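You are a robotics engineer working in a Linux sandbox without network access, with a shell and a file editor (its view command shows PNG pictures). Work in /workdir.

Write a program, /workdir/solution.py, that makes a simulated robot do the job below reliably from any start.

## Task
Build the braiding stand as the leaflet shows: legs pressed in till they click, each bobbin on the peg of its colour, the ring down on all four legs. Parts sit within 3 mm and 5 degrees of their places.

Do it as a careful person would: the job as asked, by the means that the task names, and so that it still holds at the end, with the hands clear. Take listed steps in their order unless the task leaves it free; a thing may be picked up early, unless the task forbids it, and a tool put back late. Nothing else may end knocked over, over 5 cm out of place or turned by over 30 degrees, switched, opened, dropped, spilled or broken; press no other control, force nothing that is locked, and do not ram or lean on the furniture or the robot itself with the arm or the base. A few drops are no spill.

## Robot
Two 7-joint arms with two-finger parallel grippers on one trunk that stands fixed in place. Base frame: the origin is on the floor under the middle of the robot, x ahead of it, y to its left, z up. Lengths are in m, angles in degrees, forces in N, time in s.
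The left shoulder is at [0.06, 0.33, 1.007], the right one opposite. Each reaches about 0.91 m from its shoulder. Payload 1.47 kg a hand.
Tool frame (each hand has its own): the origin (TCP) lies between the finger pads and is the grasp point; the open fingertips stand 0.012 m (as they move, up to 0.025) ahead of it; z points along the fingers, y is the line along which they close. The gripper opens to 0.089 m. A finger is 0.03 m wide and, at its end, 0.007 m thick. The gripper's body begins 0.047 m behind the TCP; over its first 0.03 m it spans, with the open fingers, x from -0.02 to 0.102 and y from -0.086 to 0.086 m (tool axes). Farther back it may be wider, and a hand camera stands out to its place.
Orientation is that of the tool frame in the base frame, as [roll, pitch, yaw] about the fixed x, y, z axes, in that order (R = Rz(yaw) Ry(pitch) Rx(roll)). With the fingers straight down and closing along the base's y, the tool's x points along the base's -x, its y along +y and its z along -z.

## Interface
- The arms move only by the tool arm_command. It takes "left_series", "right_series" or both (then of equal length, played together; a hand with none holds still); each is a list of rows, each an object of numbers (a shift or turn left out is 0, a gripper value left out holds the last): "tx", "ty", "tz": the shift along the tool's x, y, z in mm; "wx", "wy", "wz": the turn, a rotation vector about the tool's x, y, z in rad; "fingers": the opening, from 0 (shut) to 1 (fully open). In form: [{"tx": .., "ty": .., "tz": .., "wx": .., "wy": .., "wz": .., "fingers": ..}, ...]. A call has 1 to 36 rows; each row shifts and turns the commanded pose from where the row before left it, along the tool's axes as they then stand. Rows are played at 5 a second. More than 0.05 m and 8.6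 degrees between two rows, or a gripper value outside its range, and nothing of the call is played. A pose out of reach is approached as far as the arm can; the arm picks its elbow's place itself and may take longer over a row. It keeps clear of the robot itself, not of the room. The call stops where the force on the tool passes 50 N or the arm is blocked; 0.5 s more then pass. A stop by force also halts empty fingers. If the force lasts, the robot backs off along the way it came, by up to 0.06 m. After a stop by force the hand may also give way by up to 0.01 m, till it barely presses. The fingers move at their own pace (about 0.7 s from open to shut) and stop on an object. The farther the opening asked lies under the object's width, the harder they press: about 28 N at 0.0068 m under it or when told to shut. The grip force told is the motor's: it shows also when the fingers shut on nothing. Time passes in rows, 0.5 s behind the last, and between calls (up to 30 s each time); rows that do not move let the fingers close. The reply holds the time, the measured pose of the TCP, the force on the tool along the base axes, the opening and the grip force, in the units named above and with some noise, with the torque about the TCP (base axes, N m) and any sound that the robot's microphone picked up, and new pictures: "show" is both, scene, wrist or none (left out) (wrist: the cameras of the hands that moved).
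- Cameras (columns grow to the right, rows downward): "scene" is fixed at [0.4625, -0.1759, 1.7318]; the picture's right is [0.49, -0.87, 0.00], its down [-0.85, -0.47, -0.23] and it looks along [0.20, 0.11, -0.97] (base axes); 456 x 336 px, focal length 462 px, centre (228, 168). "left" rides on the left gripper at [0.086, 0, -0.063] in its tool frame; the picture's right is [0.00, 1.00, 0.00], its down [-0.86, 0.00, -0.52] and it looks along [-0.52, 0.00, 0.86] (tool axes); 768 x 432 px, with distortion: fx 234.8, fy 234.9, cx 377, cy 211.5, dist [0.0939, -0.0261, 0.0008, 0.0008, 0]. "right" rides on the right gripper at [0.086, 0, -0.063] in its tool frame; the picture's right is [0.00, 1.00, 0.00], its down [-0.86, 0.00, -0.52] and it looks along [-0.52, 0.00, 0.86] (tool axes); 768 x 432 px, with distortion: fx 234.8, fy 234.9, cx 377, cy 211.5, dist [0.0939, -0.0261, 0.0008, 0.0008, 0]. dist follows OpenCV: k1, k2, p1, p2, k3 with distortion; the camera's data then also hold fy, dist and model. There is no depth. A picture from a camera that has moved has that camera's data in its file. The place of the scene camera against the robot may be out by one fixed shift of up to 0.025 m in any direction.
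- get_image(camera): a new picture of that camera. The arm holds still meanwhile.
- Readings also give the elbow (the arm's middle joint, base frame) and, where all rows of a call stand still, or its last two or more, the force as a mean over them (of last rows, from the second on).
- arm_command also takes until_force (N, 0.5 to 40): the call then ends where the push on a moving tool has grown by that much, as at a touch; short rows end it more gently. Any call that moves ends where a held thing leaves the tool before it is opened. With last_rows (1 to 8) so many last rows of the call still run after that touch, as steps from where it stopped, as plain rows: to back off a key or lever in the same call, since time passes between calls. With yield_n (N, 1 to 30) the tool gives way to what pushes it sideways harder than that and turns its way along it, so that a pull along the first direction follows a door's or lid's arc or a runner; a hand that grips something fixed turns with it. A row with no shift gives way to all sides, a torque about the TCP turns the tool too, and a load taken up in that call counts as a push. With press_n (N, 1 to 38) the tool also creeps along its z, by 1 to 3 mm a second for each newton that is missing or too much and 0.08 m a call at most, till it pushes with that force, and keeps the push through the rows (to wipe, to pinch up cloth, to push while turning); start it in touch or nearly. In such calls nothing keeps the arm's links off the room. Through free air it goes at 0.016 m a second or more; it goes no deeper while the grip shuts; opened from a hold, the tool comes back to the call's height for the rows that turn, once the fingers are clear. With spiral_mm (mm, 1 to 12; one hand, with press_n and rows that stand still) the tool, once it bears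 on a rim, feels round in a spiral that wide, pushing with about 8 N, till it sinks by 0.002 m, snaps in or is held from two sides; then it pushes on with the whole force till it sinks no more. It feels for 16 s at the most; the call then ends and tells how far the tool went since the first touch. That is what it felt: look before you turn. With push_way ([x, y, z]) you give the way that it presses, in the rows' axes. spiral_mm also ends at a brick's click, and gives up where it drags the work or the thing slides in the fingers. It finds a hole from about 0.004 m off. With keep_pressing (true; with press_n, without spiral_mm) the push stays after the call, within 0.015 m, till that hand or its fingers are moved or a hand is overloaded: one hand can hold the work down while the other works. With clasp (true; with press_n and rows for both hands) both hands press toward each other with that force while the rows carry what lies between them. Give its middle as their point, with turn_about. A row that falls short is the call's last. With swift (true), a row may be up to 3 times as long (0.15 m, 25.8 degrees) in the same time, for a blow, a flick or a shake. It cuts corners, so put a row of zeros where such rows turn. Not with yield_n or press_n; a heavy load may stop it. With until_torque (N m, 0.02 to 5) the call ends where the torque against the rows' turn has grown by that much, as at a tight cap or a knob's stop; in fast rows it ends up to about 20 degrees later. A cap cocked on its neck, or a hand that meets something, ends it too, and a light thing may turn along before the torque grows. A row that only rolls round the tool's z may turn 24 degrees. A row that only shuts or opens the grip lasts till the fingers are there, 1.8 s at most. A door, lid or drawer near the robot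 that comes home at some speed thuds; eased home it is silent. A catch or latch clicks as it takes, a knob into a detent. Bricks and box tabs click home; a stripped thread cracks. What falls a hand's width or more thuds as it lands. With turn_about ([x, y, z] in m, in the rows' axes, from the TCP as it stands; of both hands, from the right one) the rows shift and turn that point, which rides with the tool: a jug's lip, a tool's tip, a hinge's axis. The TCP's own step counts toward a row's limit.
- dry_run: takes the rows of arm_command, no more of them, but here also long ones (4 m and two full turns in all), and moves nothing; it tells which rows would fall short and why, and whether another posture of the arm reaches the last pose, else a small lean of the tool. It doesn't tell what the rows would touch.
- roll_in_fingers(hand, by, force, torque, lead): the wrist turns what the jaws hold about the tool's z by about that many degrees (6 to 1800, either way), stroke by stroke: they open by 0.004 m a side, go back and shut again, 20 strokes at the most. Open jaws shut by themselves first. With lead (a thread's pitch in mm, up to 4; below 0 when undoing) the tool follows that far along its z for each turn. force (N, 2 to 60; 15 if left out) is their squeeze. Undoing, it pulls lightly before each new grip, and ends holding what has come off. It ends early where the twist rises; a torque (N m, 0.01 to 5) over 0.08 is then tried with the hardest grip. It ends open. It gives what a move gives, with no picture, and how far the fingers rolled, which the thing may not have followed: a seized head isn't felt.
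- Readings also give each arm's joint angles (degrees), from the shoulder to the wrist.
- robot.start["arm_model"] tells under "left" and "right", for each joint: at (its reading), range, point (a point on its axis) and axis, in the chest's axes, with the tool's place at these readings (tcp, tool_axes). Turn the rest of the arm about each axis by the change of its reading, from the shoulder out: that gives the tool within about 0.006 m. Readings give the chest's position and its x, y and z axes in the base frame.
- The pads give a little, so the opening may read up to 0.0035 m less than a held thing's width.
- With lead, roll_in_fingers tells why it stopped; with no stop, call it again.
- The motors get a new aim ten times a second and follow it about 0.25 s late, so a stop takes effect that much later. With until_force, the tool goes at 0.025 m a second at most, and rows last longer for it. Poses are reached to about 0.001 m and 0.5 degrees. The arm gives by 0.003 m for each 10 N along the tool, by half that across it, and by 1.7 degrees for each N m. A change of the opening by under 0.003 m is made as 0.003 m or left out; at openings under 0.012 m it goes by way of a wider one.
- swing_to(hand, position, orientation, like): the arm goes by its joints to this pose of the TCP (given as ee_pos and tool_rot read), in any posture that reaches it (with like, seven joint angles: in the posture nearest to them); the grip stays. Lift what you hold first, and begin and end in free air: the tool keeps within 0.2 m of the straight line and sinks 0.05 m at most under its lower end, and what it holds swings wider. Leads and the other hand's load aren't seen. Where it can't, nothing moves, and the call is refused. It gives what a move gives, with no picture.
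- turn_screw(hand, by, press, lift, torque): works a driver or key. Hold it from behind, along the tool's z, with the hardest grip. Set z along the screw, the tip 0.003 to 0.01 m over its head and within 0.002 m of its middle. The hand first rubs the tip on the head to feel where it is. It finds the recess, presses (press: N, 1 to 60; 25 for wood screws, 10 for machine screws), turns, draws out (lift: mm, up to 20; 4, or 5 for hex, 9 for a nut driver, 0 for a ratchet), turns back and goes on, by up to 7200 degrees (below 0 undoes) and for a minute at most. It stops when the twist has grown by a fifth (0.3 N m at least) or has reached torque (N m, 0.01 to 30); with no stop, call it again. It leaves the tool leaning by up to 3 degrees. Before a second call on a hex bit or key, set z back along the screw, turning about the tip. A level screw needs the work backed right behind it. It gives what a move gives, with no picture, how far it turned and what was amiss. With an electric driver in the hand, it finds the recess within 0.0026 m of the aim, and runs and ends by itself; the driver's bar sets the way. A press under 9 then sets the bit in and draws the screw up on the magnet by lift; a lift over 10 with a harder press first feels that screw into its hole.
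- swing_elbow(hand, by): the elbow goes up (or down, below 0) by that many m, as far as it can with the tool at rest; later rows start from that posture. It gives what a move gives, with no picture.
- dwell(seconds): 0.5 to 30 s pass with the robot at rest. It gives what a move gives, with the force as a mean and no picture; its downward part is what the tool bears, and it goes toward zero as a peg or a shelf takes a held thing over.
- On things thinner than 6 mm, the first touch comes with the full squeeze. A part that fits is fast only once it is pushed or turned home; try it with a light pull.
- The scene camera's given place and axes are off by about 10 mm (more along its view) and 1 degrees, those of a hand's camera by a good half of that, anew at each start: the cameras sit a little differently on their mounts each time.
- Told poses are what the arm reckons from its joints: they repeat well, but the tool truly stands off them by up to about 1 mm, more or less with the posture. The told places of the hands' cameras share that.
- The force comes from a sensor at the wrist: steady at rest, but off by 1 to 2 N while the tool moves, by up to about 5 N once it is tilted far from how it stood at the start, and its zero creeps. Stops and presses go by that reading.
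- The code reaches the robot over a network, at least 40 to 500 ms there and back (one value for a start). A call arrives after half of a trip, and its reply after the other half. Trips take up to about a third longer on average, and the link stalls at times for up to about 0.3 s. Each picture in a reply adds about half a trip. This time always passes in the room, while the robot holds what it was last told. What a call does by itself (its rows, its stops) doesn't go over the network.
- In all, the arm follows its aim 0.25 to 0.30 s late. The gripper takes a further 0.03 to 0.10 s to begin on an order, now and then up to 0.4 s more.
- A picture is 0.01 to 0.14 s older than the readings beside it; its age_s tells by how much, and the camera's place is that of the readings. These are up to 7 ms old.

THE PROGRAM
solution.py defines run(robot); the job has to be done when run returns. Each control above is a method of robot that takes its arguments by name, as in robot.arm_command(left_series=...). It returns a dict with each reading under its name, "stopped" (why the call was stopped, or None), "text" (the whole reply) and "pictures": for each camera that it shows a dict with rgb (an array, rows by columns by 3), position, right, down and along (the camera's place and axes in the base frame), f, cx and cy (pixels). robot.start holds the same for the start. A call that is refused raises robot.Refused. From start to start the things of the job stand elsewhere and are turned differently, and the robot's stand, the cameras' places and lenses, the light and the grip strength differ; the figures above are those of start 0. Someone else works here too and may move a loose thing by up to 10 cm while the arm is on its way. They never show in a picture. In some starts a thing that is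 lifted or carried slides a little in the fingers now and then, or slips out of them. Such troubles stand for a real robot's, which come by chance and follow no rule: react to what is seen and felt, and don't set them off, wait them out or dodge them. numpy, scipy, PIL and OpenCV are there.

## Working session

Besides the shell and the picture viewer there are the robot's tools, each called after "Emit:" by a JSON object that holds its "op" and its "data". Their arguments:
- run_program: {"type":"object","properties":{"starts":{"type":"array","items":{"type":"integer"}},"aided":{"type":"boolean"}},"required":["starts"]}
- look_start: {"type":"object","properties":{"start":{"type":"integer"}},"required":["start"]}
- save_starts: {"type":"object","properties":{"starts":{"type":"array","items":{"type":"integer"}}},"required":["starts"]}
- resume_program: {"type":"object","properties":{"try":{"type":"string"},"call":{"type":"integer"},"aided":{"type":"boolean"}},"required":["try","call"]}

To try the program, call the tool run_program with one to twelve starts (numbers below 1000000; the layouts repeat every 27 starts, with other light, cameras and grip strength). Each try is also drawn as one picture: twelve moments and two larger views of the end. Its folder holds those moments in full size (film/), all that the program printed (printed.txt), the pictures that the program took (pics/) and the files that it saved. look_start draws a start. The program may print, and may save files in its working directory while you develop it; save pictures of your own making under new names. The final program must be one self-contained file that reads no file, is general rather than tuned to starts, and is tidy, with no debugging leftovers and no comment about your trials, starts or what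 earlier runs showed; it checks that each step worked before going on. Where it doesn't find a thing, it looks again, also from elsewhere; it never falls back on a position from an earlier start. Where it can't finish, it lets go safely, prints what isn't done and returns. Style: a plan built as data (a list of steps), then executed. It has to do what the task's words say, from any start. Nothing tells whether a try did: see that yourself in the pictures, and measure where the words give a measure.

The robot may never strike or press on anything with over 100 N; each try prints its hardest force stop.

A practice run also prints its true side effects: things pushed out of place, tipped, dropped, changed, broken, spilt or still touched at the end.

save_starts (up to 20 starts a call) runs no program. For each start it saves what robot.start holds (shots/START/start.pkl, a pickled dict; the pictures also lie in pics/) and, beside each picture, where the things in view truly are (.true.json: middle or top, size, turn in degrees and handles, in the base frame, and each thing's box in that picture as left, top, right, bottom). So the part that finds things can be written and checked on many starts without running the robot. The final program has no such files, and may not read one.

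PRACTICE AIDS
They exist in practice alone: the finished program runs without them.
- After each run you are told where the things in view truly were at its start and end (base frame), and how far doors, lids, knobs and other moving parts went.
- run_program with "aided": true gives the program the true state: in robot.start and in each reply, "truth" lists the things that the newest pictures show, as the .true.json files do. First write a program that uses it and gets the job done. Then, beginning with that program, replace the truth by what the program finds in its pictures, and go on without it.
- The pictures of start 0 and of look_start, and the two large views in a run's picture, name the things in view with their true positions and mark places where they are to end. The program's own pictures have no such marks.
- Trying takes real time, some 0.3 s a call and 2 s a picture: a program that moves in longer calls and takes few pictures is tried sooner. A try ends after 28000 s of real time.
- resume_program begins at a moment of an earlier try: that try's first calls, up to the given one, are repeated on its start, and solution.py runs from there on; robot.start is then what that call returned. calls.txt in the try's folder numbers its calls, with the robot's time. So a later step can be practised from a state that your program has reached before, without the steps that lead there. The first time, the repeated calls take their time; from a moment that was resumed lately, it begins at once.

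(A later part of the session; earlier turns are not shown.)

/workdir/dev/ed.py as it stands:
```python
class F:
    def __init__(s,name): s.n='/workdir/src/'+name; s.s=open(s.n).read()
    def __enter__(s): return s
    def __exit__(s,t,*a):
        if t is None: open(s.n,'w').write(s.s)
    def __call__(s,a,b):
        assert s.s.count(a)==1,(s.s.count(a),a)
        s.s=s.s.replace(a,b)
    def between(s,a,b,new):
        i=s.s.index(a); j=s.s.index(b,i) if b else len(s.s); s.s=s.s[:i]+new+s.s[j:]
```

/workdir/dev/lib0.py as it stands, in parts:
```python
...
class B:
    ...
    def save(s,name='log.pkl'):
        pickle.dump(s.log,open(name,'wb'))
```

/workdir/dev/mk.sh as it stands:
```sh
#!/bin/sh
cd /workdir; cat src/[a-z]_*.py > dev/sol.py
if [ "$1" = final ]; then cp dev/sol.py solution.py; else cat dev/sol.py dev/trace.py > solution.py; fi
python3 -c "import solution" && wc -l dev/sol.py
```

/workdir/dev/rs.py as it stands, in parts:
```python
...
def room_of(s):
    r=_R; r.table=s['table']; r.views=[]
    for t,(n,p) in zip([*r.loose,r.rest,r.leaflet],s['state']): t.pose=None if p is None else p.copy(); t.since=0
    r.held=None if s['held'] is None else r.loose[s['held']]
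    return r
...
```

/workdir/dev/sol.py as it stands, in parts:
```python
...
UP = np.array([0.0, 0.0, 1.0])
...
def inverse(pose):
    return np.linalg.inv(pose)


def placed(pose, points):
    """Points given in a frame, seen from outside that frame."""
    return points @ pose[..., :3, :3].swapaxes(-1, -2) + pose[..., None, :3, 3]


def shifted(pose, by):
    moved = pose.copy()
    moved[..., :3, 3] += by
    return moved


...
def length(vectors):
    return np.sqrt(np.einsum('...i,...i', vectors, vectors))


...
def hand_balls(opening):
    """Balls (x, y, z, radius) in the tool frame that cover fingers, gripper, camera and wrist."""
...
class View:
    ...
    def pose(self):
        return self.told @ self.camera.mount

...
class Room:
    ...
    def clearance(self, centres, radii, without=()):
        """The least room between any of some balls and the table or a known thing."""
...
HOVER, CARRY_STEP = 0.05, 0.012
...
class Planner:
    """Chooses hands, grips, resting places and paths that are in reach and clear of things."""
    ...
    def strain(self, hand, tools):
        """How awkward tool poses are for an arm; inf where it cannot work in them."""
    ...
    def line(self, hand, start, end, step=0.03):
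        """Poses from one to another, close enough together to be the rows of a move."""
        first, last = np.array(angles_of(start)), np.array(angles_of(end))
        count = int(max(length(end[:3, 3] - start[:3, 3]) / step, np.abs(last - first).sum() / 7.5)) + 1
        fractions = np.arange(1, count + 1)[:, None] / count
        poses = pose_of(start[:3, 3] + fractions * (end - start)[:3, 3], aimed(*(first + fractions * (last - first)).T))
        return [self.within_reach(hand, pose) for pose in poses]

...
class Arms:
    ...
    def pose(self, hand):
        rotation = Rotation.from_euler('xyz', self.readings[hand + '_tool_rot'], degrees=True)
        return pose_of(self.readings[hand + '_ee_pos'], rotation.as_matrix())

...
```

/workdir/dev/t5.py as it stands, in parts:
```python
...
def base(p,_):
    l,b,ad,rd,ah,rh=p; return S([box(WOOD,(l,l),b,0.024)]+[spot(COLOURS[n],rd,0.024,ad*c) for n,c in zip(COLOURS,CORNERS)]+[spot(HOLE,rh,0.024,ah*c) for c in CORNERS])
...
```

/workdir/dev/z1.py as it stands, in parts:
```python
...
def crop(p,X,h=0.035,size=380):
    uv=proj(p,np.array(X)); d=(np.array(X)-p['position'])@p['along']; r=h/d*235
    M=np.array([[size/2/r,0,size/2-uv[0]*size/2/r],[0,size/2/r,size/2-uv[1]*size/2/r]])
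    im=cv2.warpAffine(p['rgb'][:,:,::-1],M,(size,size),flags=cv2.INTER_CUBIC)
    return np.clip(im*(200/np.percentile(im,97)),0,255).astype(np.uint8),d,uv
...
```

```bash
cd /workdir/dev; cat > p2.py <<'E'
from rs import *
import sys
SH,cases=pickle.load(open('p1.pkl','rb'))
def options(P,hand,start,end,opening,grip,bows):
    self=P
    points = placed(inverse(grip), self.room.held.shape.points)
    part = np.c_[points, np.full(len(points), 0.003)]
    balls = np.vstack([hand_balls(opening), part, part - np.r_[0.02 * start[2, :3], 0]])
    direct = np.array([start, *self.line(hand, start, end, CARRY_STEP)])
    direct[:, 2, 3] = min(start[2, 3], end[2, 3])
    aside = np.cross(UP, (end - start)[:3, 3])
    fractions, lifts = np.linspace(0, 1, len(direct)), np.arange(0, 0.2, 0.01)
    needed = np.minimum(0.008 + 0.2 * length(aside) * np.minimum(fractions, 1 - fractions), 0.014)
    apart = length(aside) * np.abs(fractions[:, None] - fractions)
    out=[]
    for bow in bows:
        poses = shifted(direct, bow * np.outer(np.sin(np.pi * fractions), aside))
        centres = placed(poses, balls[:, :3])
        room = np.array([self.room.clearance(centres + lift * UP, balls[:, 3]) for lift in lifts])
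        rises = ((room < needed) * (lifts[:, None] + 0.01)).max(0)
        rises[-1] = max(rises[-1], end[2, 3] - direct[0, 2, 3])
        rises = (rises - 2 * np.maximum(apart - 0.015, 0)).max(1)
        poses = shifted(poses, np.outer(rises, UP))
        out.append(dict(bow=bow,L=length(aside),rises=rises,poses=poses,awk=np.minimum(self.strain(hand, poses), 100)))
    return out
res=[]
seen=set()
for run,k,s,e in cases:
    r=room_of(s)
    if r.base.pose is None or r.held is None: continue
    key=(int(run.split('start')[1])%27,r.held.name,tuple((e['tool'][:2,3]*30).round()))
    if key in seen: continue
    seen.add(key)
    P=Planner.__new__(Planner); P.room=r; P.shoulders=SH; P.banned=[]
    grip=inverse(r.held.pose)@s['tool']
    res.append(dict(run=run,k=k,name=r.held.name,hand=s['hand'],base=r.base.pose.copy(),opts=options(P,s['hand'],s['tool'],e['tool'],s['opening'],grip,(0,-0.15,0.15,-0.3,0.3))))
pickle.dump(res,open('p2.pkl','wb')); print(len(res))
E
time python3 p2.py
```

```text
229
real	1m13.592s
user	1m13.716s
sys	0m0.053s
```

```bash
cd /workdir/dev; cat > p3.py <<'E'
import pickle,numpy as np
res=pickle.load(open('p2.pkl','rb'))
print('base x',sorted({round(r['base'][0,3],2) for r in res}))
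def pick(r,margin,w):
    def c(o):
        ne=np.maximum(r['base'][0,3]-margin-o['poses'][:,0,3],0)
        return (o['rises']+w*ne+0.002*o['awk']).mean()+0.1*abs(o['bow'])*o['L']
    return min(r['opts'],key=c)
def risk(o):
    x,z=o['poses'][:,0,3],o['poses'][:,2,3]
    h=np.maximum(z-0.77,0)
    return np.exp(-(x-0.48)/(0.02+0.6*h)).sum()*0.2
for margin,w in [(0.1,1),(0.05,1),(0.03,1),(0.0,1),(0.03,2),(0.05,3),(0,0.5)]:
    P=[pick(r,margin,w) for r in res]
    for kind in ('leg','bobbin','ring'):
        Q=[p for p,r in zip(P,res) if kind in r['name']]
        print(margin,w,kind,len(Q),'risk %.3f'%np.mean([risk(o) for o in Q]),'minx<.57: %d'%sum(o['poses'][:,0,3].min()<0.57 for o in Q),'maxz>.9: %d'%sum(o['poses'][:,2,3].max()>0.9 for o in Q),'awk>6: %d'%sum(o['awk'].max()>6 for o in Q),'awk100: %d'%sum(o['awk'].max()>99 for o in Q),end=' | ')
    print()
for r in res:
    a,b=pick(r,0.1,1),pick(r,0.03,1)
    if a is not b and 'bobbin' in r['name']:
        f=lambda o:'bow %.2f minx %.3f maxx %.3f maxz %.3f awk %.1f risk %.2f'%(o['bow'],o['poses'][:,0,3].min(),o['poses'][:,0,3].max(),o['poses'][:,2,3].max(),o['awk'].max(),risk(o))
        print(r['run'],r['name'],r['hand'],'bx %.3f'%r['base'][0,3],f(a),'=>',f(b))
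E
python3 p3.py
```

```text
base x [np.float64(0.65), np.float64(0.66), np.float64(0.67), np.float64(0.68), np.float64(0.69), np.float64(0.7), np.float64(0.72)]
0.1 1 leg 96 risk 0.652 minx<.57: 16 maxz>.9: 21 awk>6: 0 awk100: 0 | 0.1 1 bobbin 108 risk 0.565 minx<.57: 25 maxz>.9: 15 awk>6: 2 awk100: 1 | 0.1 1 ring 25 risk 0.658 minx<.57: 0 maxz>.9: 25 awk>6: 0 awk100: 0 | 
0.05 1 leg 96 risk 0.640 minx<.57: 16 maxz>.9: 24 awk>6: 0 awk100: 0 | 0.05 1 bobbin 108 risk 0.475 minx<.57: 21 maxz>.9: 19 awk>6: 2 awk100: 1 | 0.05 1 ring 25 risk 0.658 minx<.57: 0 maxz>.9: 25 awk>6: 0 awk100: 0 | 
0.03 1 leg 96 risk 0.622 minx<.57: 16 maxz>.9: 25 awk>6: 0 awk100: 0 | 0.03 1 bobbin 108 risk 0.448 minx<.57: 19 maxz>.9: 21 awk>6: 2 awk100: 1 | 0.03 1 ring 25 risk 0.622 minx<.57: 0 maxz>.9: 25 awk>6: 0 awk100: 0 | 
0.0 1 leg 96 risk 0.594 minx<.57: 16 maxz>.9: 37 awk>6: 0 awk100: 0 | 0.0 1 bobbin 108 risk 0.427 minx<.57: 18 maxz>.9: 21 awk>6: 2 awk100: 1 | 0.0 1 ring 25 risk 0.514 minx<.57: 0 maxz>.9: 25 awk>6: 0 awk100: 0 | 
0.03 2 leg 96 risk 0.605 minx<.57: 16 maxz>.9: 35 awk>6: 0 awk100: 0 | 0.03 2 bobbin 108 risk 0.429 minx<.57: 18 maxz>.9: 24 awk>6: 2 awk100: 1 | 0.03 2 ring 25 risk 0.597 minx<.57: 0 maxz>.9: 25 awk>6: 0 awk100: 0 | 
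0.05 3 leg 96 risk 0.632 minx<.57: 16 maxz>.9: 28 awk>6: 0 awk100: 0 | 0.05 3 bobbin 108 risk 0.452 minx<.57: 18 maxz>.9: 28 awk>6: 2 awk100: 1 | 0.05 3 ring 25 risk 0.633 minx<.57: 0 maxz>.9: 25 awk>6: 0 awk100: 0 | 
0 0.5 leg 96 risk 0.614 minx<.57: 16 maxz>.9: 26 awk>6: 0 awk100: 0 | 0 0.5 bobbin 108 risk 0.560 minx<.57: 24 maxz>.9: 12 awk>6: 2 awk100: 1 | 0 0.5 ring 25 risk 0.556 minx<.57: 0 maxz>.9: 25 awk>6: 0 awk100: 0 | 
026_start46 yellow bobbin left bx 0.718 bow -0.15 minx 0.617 maxx 0.745 maxz 0.925 awk 0.7 risk 0.86 => bow 0.15 minx 0.637 maxx 0.765 maxz 0.945 awk 0.7 risk 0.67
026_start46 red bobbin left bx 0.719 bow -0.15 minx 0.645 maxx 0.737 maxz 0.856 awk 0.1 risk 0.14 => bow 0.00 minx 0.645 maxx 0.737 maxz 0.866 awk 0.1 risk 0.14
026_start47 blue bobbin left bx 0.686 bow 0.00 minx 0.584 maxx 0.602 maxz 0.849 awk 0.8 risk 0.72 => bow -0.30 minx 0.584 maxx 0.662 maxz 0.869 awk 0.8 risk 0.45
026_start47 blue bobbin left bx 0.686 bow 0.15 minx 0.600 maxx 0.758 maxz 0.855 awk 3.4 risk 0.19 => bow 0.30 minx 0.600 maxx 0.775 maxz 0.855 awk 3.4 risk 0.12
026_start47 yellow bobbin left bx 0.686 bow -0.30 minx 0.561 maxx 0.780 maxz 0.886 awk 1.4 risk 1.30 => bow 0.00 minx 0.607 maxx 0.780 maxz 0.946 awk 2.1 risk 1.02
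026_start50 yellow bobbin left bx 0.661 bow 0.00 minx 0.511 maxx 0.583 maxz 0.934 awk 0.1 risk 2.62 => bow 0.30 minx 0.511 maxx 0.656 maxz 0.944 awk 0.1 risk 1.57
026_start51 yellow bobbin right bx 0.655 bow 0.00 minx 0.565 maxx 0.576 maxz 0.936 awk 0.1 risk 2.18 => bow 0.30 minx 0.565 maxx 0.695 maxz 0.946 awk 0.1 risk 1.21
027_start28 green bobbin right bx 0.662 bow 0.00 minx 0.584 maxx 0.728 maxz 0.945 awk 0.5 risk 1.16 => bow 0.15 minx 0.584 maxx 0.734 maxz 0.945 awk 0.5 risk 0.76
027_start29 blue bobbin left bx 0.687 bow -0.15 minx 0.624 maxx 0.742 maxz 0.886 awk 0.3 risk 0.19 => bow 0.00 minx 0.624 maxx 0.742 maxz 0.866 awk 0.3 risk 0.21
027_start29 red bobbin left bx 0.687 bow -0.15 minx 0.599 maxx 0.688 maxz 0.865 awk 0.1 risk 0.31 => bow 0.00 minx 0.599 maxx 0.688 maxz 0.865 awk 0.1 risk 0.28
027_start30 yellow bobbin right bx 0.679 bow 0.00 minx 0.573 maxx 0.596 maxz 0.936 awk 0.1 risk 1.85 => bow 0.30 minx 0.573 maxx 0.710 maxz 0.946 awk 0.1 risk 1.03
027_start31 yellow bobbin left bx 0.659 bow -0.30 minx 0.514 maxx 0.689 maxz 0.895 awk 1.0 risk 2.36 => bow 0.00 minx 0.582 maxx 0.689 maxz 0.945 awk 1.0 risk 1.48
027_start31 red bobbin left bx 0.659 bow -0.30 minx 0.574 maxx 0.604 maxz 0.856 awk 0.9 risk 0.45 => bow 0.15 minx 0.583 maxx 0.605 maxz 0.866 awk 0.9 risk 0.40
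027_start33 green bobbin right bx 0.657 bow -0.30 minx 0.549 maxx 0.726 maxz 0.927 awk 5.4 risk 1.89 => bow -0.15 minx 0.615 maxx 0.726 maxz 0.937 awk 5.4 risk 1.28
027_start33 yellow bobbin left bx 0.657 bow -0.30 minx 0.522 maxx 0.731 maxz 0.896 awk 0.1 risk 2.17 => bow -0.15 minx 0.570 maxx 0.731 maxz 0.936 awk 0.1 risk 1.58
027_start34 yellow bobbin right bx 0.673 bow -0.15 minx 0.563 maxx 0.655 maxz 0.926 awk 0.2 risk 1.68 => bow 0.15 minx 0.599 maxx 0.691 maxz 0.946 awk 0.2 risk 1.08
027_start34 red bobbin left bx 0.673 bow -0.30 minx 0.592 maxx 0.685 maxz 0.855 awk 0.1 risk 0.34 => bow 0.00 minx 0.592 maxx 0.685 maxz 0.885 awk 0.1 risk 0.32
031_start55 green bobbin right bx 0.662 bow 0.15 minx 0.552 maxx 0.656 maxz 0.955 awk 1.4 risk 2.55 => bow -0.15 minx 0.591 maxx 0.695 maxz 0.955 awk 1.4 risk 1.17
031_start57 yellow bobbin right bx 0.680 bow -0.15 minx 0.567 maxx 0.667 maxz 0.885 awk 0.1 risk 1.39 => bow 0.15 minx 0.595 maxx 0.695 maxz 0.945 awk 0.1 risk 1.05
031_start62 yellow bobbin right bx 0.700 bow -0.15 minx 0.542 maxx 0.629 maxz 0.865 awk 0.2 risk 1.40 => bow 0.30 minx 0.558 maxx 0.688 maxz 0.945 awk 0.2 risk 0.97
032_start63 yellow bobbin right bx 0.680 bow 0.00 minx 0.496 maxx 0.601 maxz 0.886 awk 0.1 risk 2.31 => bow 0.30 minx 0.496 maxx 0.651 maxz 0.946 awk 0.1 risk 1.68
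032_start63 red bobbin left bx 0.682 bow -0.15 minx 0.608 maxx 0.686 maxz 0.858 awk 0.1 risk 0.21 => bow 0.00 minx 0.608 maxx 0.686 maxz 0.858 awk 0.1 risk 0.20
032_start64 yellow bobbin left bx 0.672 bow -0.30 minx 0.589 maxx 0.809 maxz 0.925 awk 0.1 risk 1.16 => bow 0.30 minx 0.592 maxx 0.812 maxz 0.945 awk 0.1 risk 0.61
032_start65 red bobbin left bx 0.681 bow -0.15 minx 0.608 maxx 0.686 maxz 0.858 awk 0.1 risk 0.21 => bow 0.00 minx 0.608 maxx 0.686 maxz 0.858 awk 0.1 risk 0.20
032_start69 yellow bobbin left bx 0.659 bow -0.30 minx 0.574 maxx 0.806 maxz 0.935 awk 0.1 risk 1.38 => bow 0.30 minx 0.582 maxx 0.814 maxz 0.946 awk 0.1 risk 0.65
034_start76 yellow bobbin right bx 0.664 bow -0.15 minx 0.541 maxx 0.601 maxz 0.848 awk 0.2 risk 0.88 => bow -0.30 minx 0.541 maxx 0.636 maxz 0.858 awk 0.2 risk 0.68
034_start76 yellow bobbin left bx 0.664 bow 0.00 minx 0.569 maxx 0.602 maxz 0.934 awk 3.3 risk 1.97 => bow 0.15 minx 0.569 maxx 0.648 maxz 0.934 awk 3.3 risk 1.42
034_start77 yellow bobbin left bx 0.658 bow 0.00 minx 0.510 maxx 0.581 maxz 0.925 awk 0.1 risk 2.62 => bow 0.30 minx 0.510 maxx 0.653 maxz 0.946 awk 0.1 risk 1.59
035_start79 blue bobbin left bx 0.695 bow -0.15 minx 0.620 maxx 0.747 maxz 0.886 awk 0.3 risk 0.20 => bow 0.00 minx 0.620 maxx 0.747 maxz 0.866 awk 0.3 risk 0.22
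```

```bash
cd /workdir/dev; python3 - <<'E'
from ed import F
with F('c_room.py') as f:
    f("self.base.pose[0, 3] - 0.1\n","self.base.pose[0, 3] - 0.04\n")
E
./mk.sh final; diff final_v2.py ../solution.py; cp ../solution.py final_v3.py; awk 'length>120' sol.py | wc -l
```

```text
1970 dev/sol.py
795c795
<         self.table, self.front = self.base.pose[2, 3], self.base.pose[0, 3] - 0.1
---
>         self.table, self.front = self.base.pose[2, 3], self.base.pose[0, 3] - 0.04
0
```

Emit:
{"op": "run_program", "data": {"starts": [88,89,90,91,92,93]}}

```text
start 88: the program ran to its end; ended at 653 s after 335 calls; force stops 0; side effects: none; picture: runs/038_start88/film.png
truly, at the start (base frame, m): braiding stand base middle [0.674, -0.088, 0.763], turned -87.0 degrees; braiding bobbin middle [0.689, 0.086, 0.771], turned 10.0 degrees; braiding bobbin middle [0.658, 0.245, 0.76], turned -114.0 degrees; braiding bobbin middle [0.771, 0.085, 0.771], turned -119.0 degrees; braiding bobbin middle [0.631, 0.086, 0.771], turned -40.0 degrees; braiding ring middle [0.621, -0.326, 0.776], turned -90.0 degrees; stand leg middle [0.573, 0.156, 0.813], turned -90.0 degrees; stand leg middle [0.631, 0.156, 0.813], turned -90.0 degrees; stand leg middle [0.689, 0.156, 0.813], turned -90.0 degrees; stand leg middle [0.747, 0.156, 0.813], turned -90.0 degrees; spool pack middle [0.572, 0.425, 0.759], turned -95.0 degrees; leg board middle [0.66, 0.12, 0.755], turned -90.0 degrees
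truly, at the end (base frame, m): braiding stand base middle [0.674, -0.087, 0.763], turned -87.0 degrees; braiding bobbin middle [0.596, -0.017, 0.784], turned -1.0 degrees; braiding bobbin middle [0.604, -0.165, 0.784], turned -134.0 degrees; braiding bobbin middle [0.752, -0.157, 0.784], turned -85.0 degrees; braiding bobbin middle [0.744, -0.01, 0.784], turned -68.0 degrees; braiding ring middle [0.674, -0.087, 0.858], turned -87.0 degrees; stand leg middle [0.711, -0.047, 0.807], turned -101.0 degrees; stand leg middle [0.633, -0.05, 0.807], turned -103.0 degrees; stand leg middle [0.715, -0.124, 0.807], turned -123.0 degrees; stand leg middle [0.637, -0.128, 0.807], turned -95.0 degrees; spool pack middle [0.572, 0.425, 0.759], turned -95.0 degrees; ring rest middle [0.621, -0.326, 0.753], turned -90.0 degrees; spool pack middle [0.572, 0.519, 0.759], turned -86.0 degrees; spool pack middle [0.66, 0.425, 0.759], turned -84.0 degrees; calculator middle [0.3, -0.58, 0.81], turned 174.0 degrees; mat middle [0.66, 0.472, 0.742], turned -90.0 degrees
The stand is built.

start 89: the program ran to its end; ended at 635 s after 339 calls; force stops 0; side effects: none; picture: runs/038_start89/film.png
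truly, at the start (base frame, m): braiding stand base middle [0.701, -0.086, 0.763], turned -85.0 degrees; braiding bobbin middle [0.739, 0.086, 0.771], turned 10.0 degrees; braiding bobbin middle [0.562, 0.14, 0.76], turned -37.0 degrees; braiding bobbin middle [0.818, 0.077, 0.771], turned -120.0 degrees; braiding bobbin middle [0.681, 0.086, 0.771], turned -40.0 degrees; braiding ring middle [0.673, -0.363, 0.776], turned -67.0 degrees; stand leg middle [0.623, 0.156, 0.813], turned -90.0 degrees; stand leg middle [0.681, 0.156, 0.813], turned -90.0 degrees; stand leg middle [0.739, 0.156, 0.813], turned -90.0 degrees; stand leg middle [0.797, 0.156, 0.813], turned -90.0 degrees; ring rest middle [0.673, -0.363, 0.753], turned -67.0 degrees; spool pack middle [0.622, 0.425, 0.759], turned -95.0 degrees; leg board middle [0.71, 0.12, 0.755], turned -90.0 degrees
truly, at the end (base frame, m): braiding stand base middle [0.7, -0.085, 0.763], turned -85.0 degrees; braiding bobbin middle [0.62, -0.018, 0.784], turned -2.0 degrees; braiding bobbin middle [0.632, -0.165, 0.784], turned -25.0 degrees; braiding bobbin middle [0.78, -0.153, 0.784], turned -72.0 degrees; braiding bobbin middle [0.767, -0.006, 0.784], turned -78.0 degrees; braiding ring middle [0.7, -0.085, 0.858], turned -85.0 degrees; stand leg middle [0.742, -0.121, 0.807], turned -121.0 degrees; stand leg middle [0.735, -0.043, 0.807], turned -101.0 degrees; stand leg middle [0.664, -0.127, 0.807], turned -117.0 degrees; stand leg middle [0.658, -0.05, 0.807], turned -101.0 degrees; spool pack middle [0.622, 0.425, 0.759], turned -95.0 degrees; calculator middle [0.35, -0.58, 0.81], turned 174.0 degrees; ring rest middle [0.673, -0.363, 0.753], turned -67.0 degrees; spool pack middle [0.622, 0.519, 0.759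], turned -86.0 degrees; spool pack middle [0.71, 0.425, 0.759], turned -84.0 degrees; mat middle [0.71, 0.472, 0.742], turned -90.0 degrees
The stand is built.

start 90: the program ran to its end; ended at 659 s after 337 calls; force stops 0; side effects: none; picture: runs/038_start90/film.png
truly, at the start (base frame, m): braiding stand base middle [0.682, -0.077, 0.763], turned -91.0 degrees; braiding bobbin middle [0.689, 0.086, 0.771], turned 10.0 degrees; braiding bobbin middle [0.499, 0.172, 0.76], turned -116.0 degrees; braiding bobbin middle [0.747, 0.086, 0.771], turned 60.0 degrees; braiding bobbin middle [0.631, 0.086, 0.771], turned -40.0 degrees; braiding ring middle [0.645, -0.321, 0.776], turned -94.0 degrees; stand leg middle [0.573, 0.156, 0.813], turned -90.0 degrees; stand leg middle [0.631, 0.156, 0.813], turned -90.0 degrees; stand leg middle [0.689, 0.156, 0.813], turned -90.0 degrees; stand leg middle [0.747, 0.156, 0.813], turned -90.0 degrees; spool pack middle [0.572, 0.425, 0.759], turned -95.0 degrees; leg board middle [0.66, 0.12, 0.755], turned -90.0 degrees; spool pack middle [0.66, 0.425, 0.759], turned -84.0 degrees; ring rest middle [0.645, -0.321, 0.753], turned -94.0 degrees; spool pack middle [0.572, 0.519, 0.759], turned -86.0 degrees; mat middle [0.66, 0.472, 0.742], turned -90.0 degrees
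truly, at the end (base frame, m): braiding stand base middle [0.682, -0.077, 0.763], turned -91.0 degrees; braiding bobbin middle [0.609, -0.002, 0.784], turned -13.0 degrees; braiding bobbin middle [0.607, -0.149, 0.784], turned -133.0 degrees; braiding bobbin middle [0.755, -0.153, 0.784], turned 86.0 degrees; braiding bobbin middle [0.758, -0.004, 0.784], turned -76.0 degrees; braiding ring middle [0.682, -0.077, 0.858], turned -91.0 degrees; stand leg middle [0.722, -0.039, 0.807], turned -104.0 degrees; stand leg middle [0.644, -0.038, 0.807], turned -103.0 degrees; stand leg middle [0.72, -0.117, 0.807], turned -123.0 degrees; stand leg middle [0.642, -0.116, 0.807], turned -101.0 degrees; spool pack middle [0.572, 0.425, 0.759], turned -95.0 degrees; spool pack middle [0.572, 0.519, 0.759], turned -86.0 degrees; ring rest middle [0.645, -0.321, 0.753], turned -94.0 degrees; spool pack middle [0.66, 0.425, 0.759], turned -84.0 degrees; calculator middle [0.3, -0.58, 0.81], turned 174.0 degrees; mat middle [0.66, 0.472, 0.742], turned -90.0 degrees
The stand is built.

start 91: the program ran to its end; ended at 640 s after 334 calls; force stops 0; side effects: none; picture: runs/038_start91/film.png
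truly, at the start (base frame, m): braiding stand base middle [0.672, -0.033, 0.763], turned -92.0 degrees; braiding bobbin middle [0.689, 0.136, 0.771], turned 10.0 degrees; braiding bobbin middle [0.812, 0.155, 0.76], turned 179.0 degrees; braiding bobbin middle [0.747, 0.136, 0.771], turned 60.0 degrees; braiding bobbin middle [0.631, 0.136, 0.771], turned -40.0 degrees; braiding ring middle [0.644, -0.273, 0.776], turned -76.0 degrees; stand leg middle [0.573, 0.206, 0.813], turned -90.0 degrees; stand leg middle [0.631, 0.206, 0.813], turned -90.0 degrees; stand leg middle [0.689, 0.206, 0.813], turned -90.0 degrees; stand leg middle [0.747, 0.206, 0.813], turned -90.0 degrees; leg board middle [0.66, 0.17, 0.755], turned -90.0 degrees; spool pack middle [0.572, 0.475, 0.759], turned -95.0 degrees; ring rest middle [0.644, -0.273, 0.753], turned -76.0 degrees; spool pack middle [0.66, 0.475, 0.759], turned -84.0 degrees; spool pack middle [0.572, 0.569, 0.759], turned -86.0 degrees; mat middle [0.66, 0.522, 0.742], turned -90.0 degrees
truly, at the end (base frame, m): braiding stand base middle [0.672, -0.033, 0.763], turned -92.0 degrees; braiding bobbin middle [0.601, 0.044, 0.784], turned 2.0 degrees; braiding bobbin middle [0.596, -0.105, 0.784], turned 169.0 degrees; braiding bobbin middle [0.744, -0.109, 0.784], turned 87.0 degrees; braiding bobbin middle [0.749, 0.038, 0.784], turned -94.0 degrees; braiding ring middle [0.672, -0.033, 0.858], turned -92.0 degrees; stand leg middle [0.709, -0.073, 0.807], turned -109.0 degrees; stand leg middle [0.712, 0.005, 0.807], turned -102.0 degrees; stand leg middle [0.632, -0.07, 0.807], turned -108.0 degrees; stand leg middle [0.634, 0.008, 0.807], turned -102.0 degrees; spool pack middle [0.572, 0.475, 0.759], turned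 -95.0 degrees; calculator middle [0.3, -0.53, 0.81], turned 174.0 degrees; ring rest middle [0.644, -0.273, 0.753], turned -76.0 degrees; spool pack middle [0.66, 0.475, 0.759], turned -84.0 degrees; rubber stamp middle [0.33, -0.65, 0.839], turned -172.0 degrees; leg board middle [0.66, 0.17, 0.755], turned -90.0 degrees
The stand is built.

start 92: the program ran to its end; ended at 701 s after 335 calls; force stops 0; side effects: none; picture: runs/038_start92/film.png
truly, at the start (base frame, m): braiding stand base middle [0.681, -0.081, 0.763], turned -93.0 degrees; braiding bobbin middle [0.689, 0.086, 0.771], turned 10.0 degrees; braiding bobbin middle [0.508, -0.004, 0.76], turned 1.0 degrees; braiding bobbin middle [0.747, 0.086, 0.771], turned 60.0 degrees; braiding bobbin middle [0.631, 0.086, 0.771], turned -40.0 degrees; braiding ring middle [0.641, -0.314, 0.776], turned -113.0 degrees; stand leg middle [0.573, 0.156, 0.813], turned -90.0 degrees; stand leg middle [0.631, 0.156, 0.813], turned -90.0 degrees; stand leg middle [0.689, 0.156, 0.813], turned -90.0 degrees; stand leg middle [0.747, 0.156, 0.813], turned -90.0 degrees; spool pack middle [0.572, 0.425, 0.759], turned -95.0 degrees; ring rest middle [0.641, -0.314, 0.753], turned -113.0 degrees; leg board middle [0.66, 0.12, 0.755], turned -90.0 degrees; spool pack middle [0.66, 0.425, 0.759], turned -84.0 degrees; spool pack middle [0.572, 0.519, 0.759], turned -86.0 degrees
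truly, at the end (base frame, m): braiding stand base middle [0.681, -0.081, 0.763], turned -93.0 degrees; braiding bobbin middle [0.611, -0.003, 0.784], turned 1.0 degrees; braiding bobbin middle [0.603, -0.15, 0.784], turned -9.0 degrees; braiding bobbin middle [0.751, -0.159, 0.784], turned 94.0 degrees; braiding bobbin middle [0.759, -0.01, 0.784], turned -67.0 degrees; braiding ring middle [0.681, -0.081, 0.858], turned -93.0 degrees; stand leg middle [0.722, -0.044, 0.807], turned -110.0 degrees; stand leg middle [0.644, -0.04, 0.807], turned -108.0 degrees; stand leg middle [0.718, -0.122, 0.807], turned -121.0 degrees; stand leg middle [0.64, -0.118, 0.807], turned -97.0 degrees; spool pack middle [0.572, 0.425, 0.759], turned -95.0 degrees; spool pack middle [0.572, 0.519, 0.759], turned -86.0 degrees; ring rest middle [0.641, -0.314, 0.753], turned -113.0 degrees; spool pack middle [0.66, 0.425, 0.759], turned -84.0 degrees; calculator middle [0.3, -0.58, 0.81], turned 174.0 degrees; mat middle [0.66, 0.472, 0.742], turned -90.0 degrees
The stand is built.

start 93: the program ran to its end; ended at 614 s after 363 calls; force stops 0; side effects: none; picture: runs/038_start93/film.png
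truly, at the start (base frame, m): braiding stand base middle [0.675, -0.092, 0.763], turned -93.0 degrees; braiding bobbin middle [0.688, 0.086, 0.771], turned 10.0 degrees; braiding bobbin middle [0.521, 0.034, 0.76], turned -24.0 degrees; braiding bobbin middle [0.81, 0.037, 0.758], turned 58.0 degrees; braiding bobbin middle [0.63, 0.086, 0.771], turned -40.0 degrees; braiding ring middle [0.643, -0.359, 0.776], turned -80.0 degrees; stand leg middle [0.571, 0.155, 0.813], turned -90.0 degrees; stand leg middle [0.629, 0.156, 0.813], turned -90.0 degrees; stand leg middle [0.687, 0.156, 0.813], turned -90.0 degrees; stand leg middle [0.745, 0.156, 0.813], turned -90.0 degrees; leg board middle [0.659, 0.12, 0.755], turned -90.0 degrees; spool pack middle [0.572, 0.425, 0.759], turned -95.0 degrees; spool pack middle [0.66, 0.425, 0.759], turned -84.0 degrees; spool pack middle [0.572, 0.519, 0.759], turned -86.0 degrees; mat middle [0.66, 0.472, 0.742], turned -90.0 degrees; ring rest middle [0.643, -0.359, 0.753], turned -80.0 degrees
truly, at the end (base frame, m): braiding stand base middle [0.675, -0.092, 0.763], turned -93.0 degrees; braiding bobbin middle [0.605, -0.015, 0.784], turned -4.0 degrees; braiding bobbin middle [0.598, -0.162, 0.784], turned -58.0 degrees; braiding bobbin middle [0.746, -0.169, 0.784], turned 25.0 degrees; braiding bobbin middle [0.753, -0.022, 0.784], turned -76.0 degrees; braiding ring middle [0.676, -0.092, 0.858], turned -93.0 degrees; stand leg middle [0.716, -0.055, 0.807], turned -109.0 degrees; stand leg middle [0.638, -0.051, 0.807], turned -111.0 degrees; stand leg middle [0.712, -0.133, 0.807], turned -120.0 degrees; stand leg middle [0.634, -0.129, 0.807], turned -103.0 degrees; spool pack middle [0.572, 0.425, 0.759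], turned -95.0 degrees; spool pack middle [0.572, 0.519, 0.759], turned -86.0 degrees; ring rest middle [0.643, -0.359, 0.753], turned -80.0 degrees; spool pack middle [0.66, 0.425, 0.759], turned -84.0 degrees; calculator middle [0.3, -0.58, 0.81], turned 174.0 degrees; mat middle [0.66, 0.472, 0.742], turned -90.0 degrees
The stand is built.
```

```bash
cd /workdir; cmp solution.py dev/final_v3.py && echo same; ls runs | tail -8; cat > dev/ends.py <<'E'
import sys,glob
from PIL import Image, ImageDraw
runs=sorted(glob.glob(f'/workdir/runs/{sys.argv[1]}_start*'),key=lambda r:int(r.split('start')[1]))
cols=3; rows=(len(runs)+cols-1)//cols
W=Image.new('RGB',(cols*512,rows*288))
for i,r in enumerate(runs):
    f=sorted(glob.glob(r+'/pics/*.png'),key=lambda f:int(f.split('/')[-1].split('_')[0]))[-2]
    im=Image.open(f).convert('RGB').crop((128,40,640,328)); ImageDraw.Draw(im).text((4,4),r.split('_')[-1],fill=(255,0,255))
    W.paste(im,((i%cols)*512,(i//cols)*288))
W.save('/workdir/v/ends.png')
E
python3 dev/ends.py 038
```

```text
same
036_start87
037_start87
038_start88
038_start89
038_start90
038_start91
038_start92
038_start93
```

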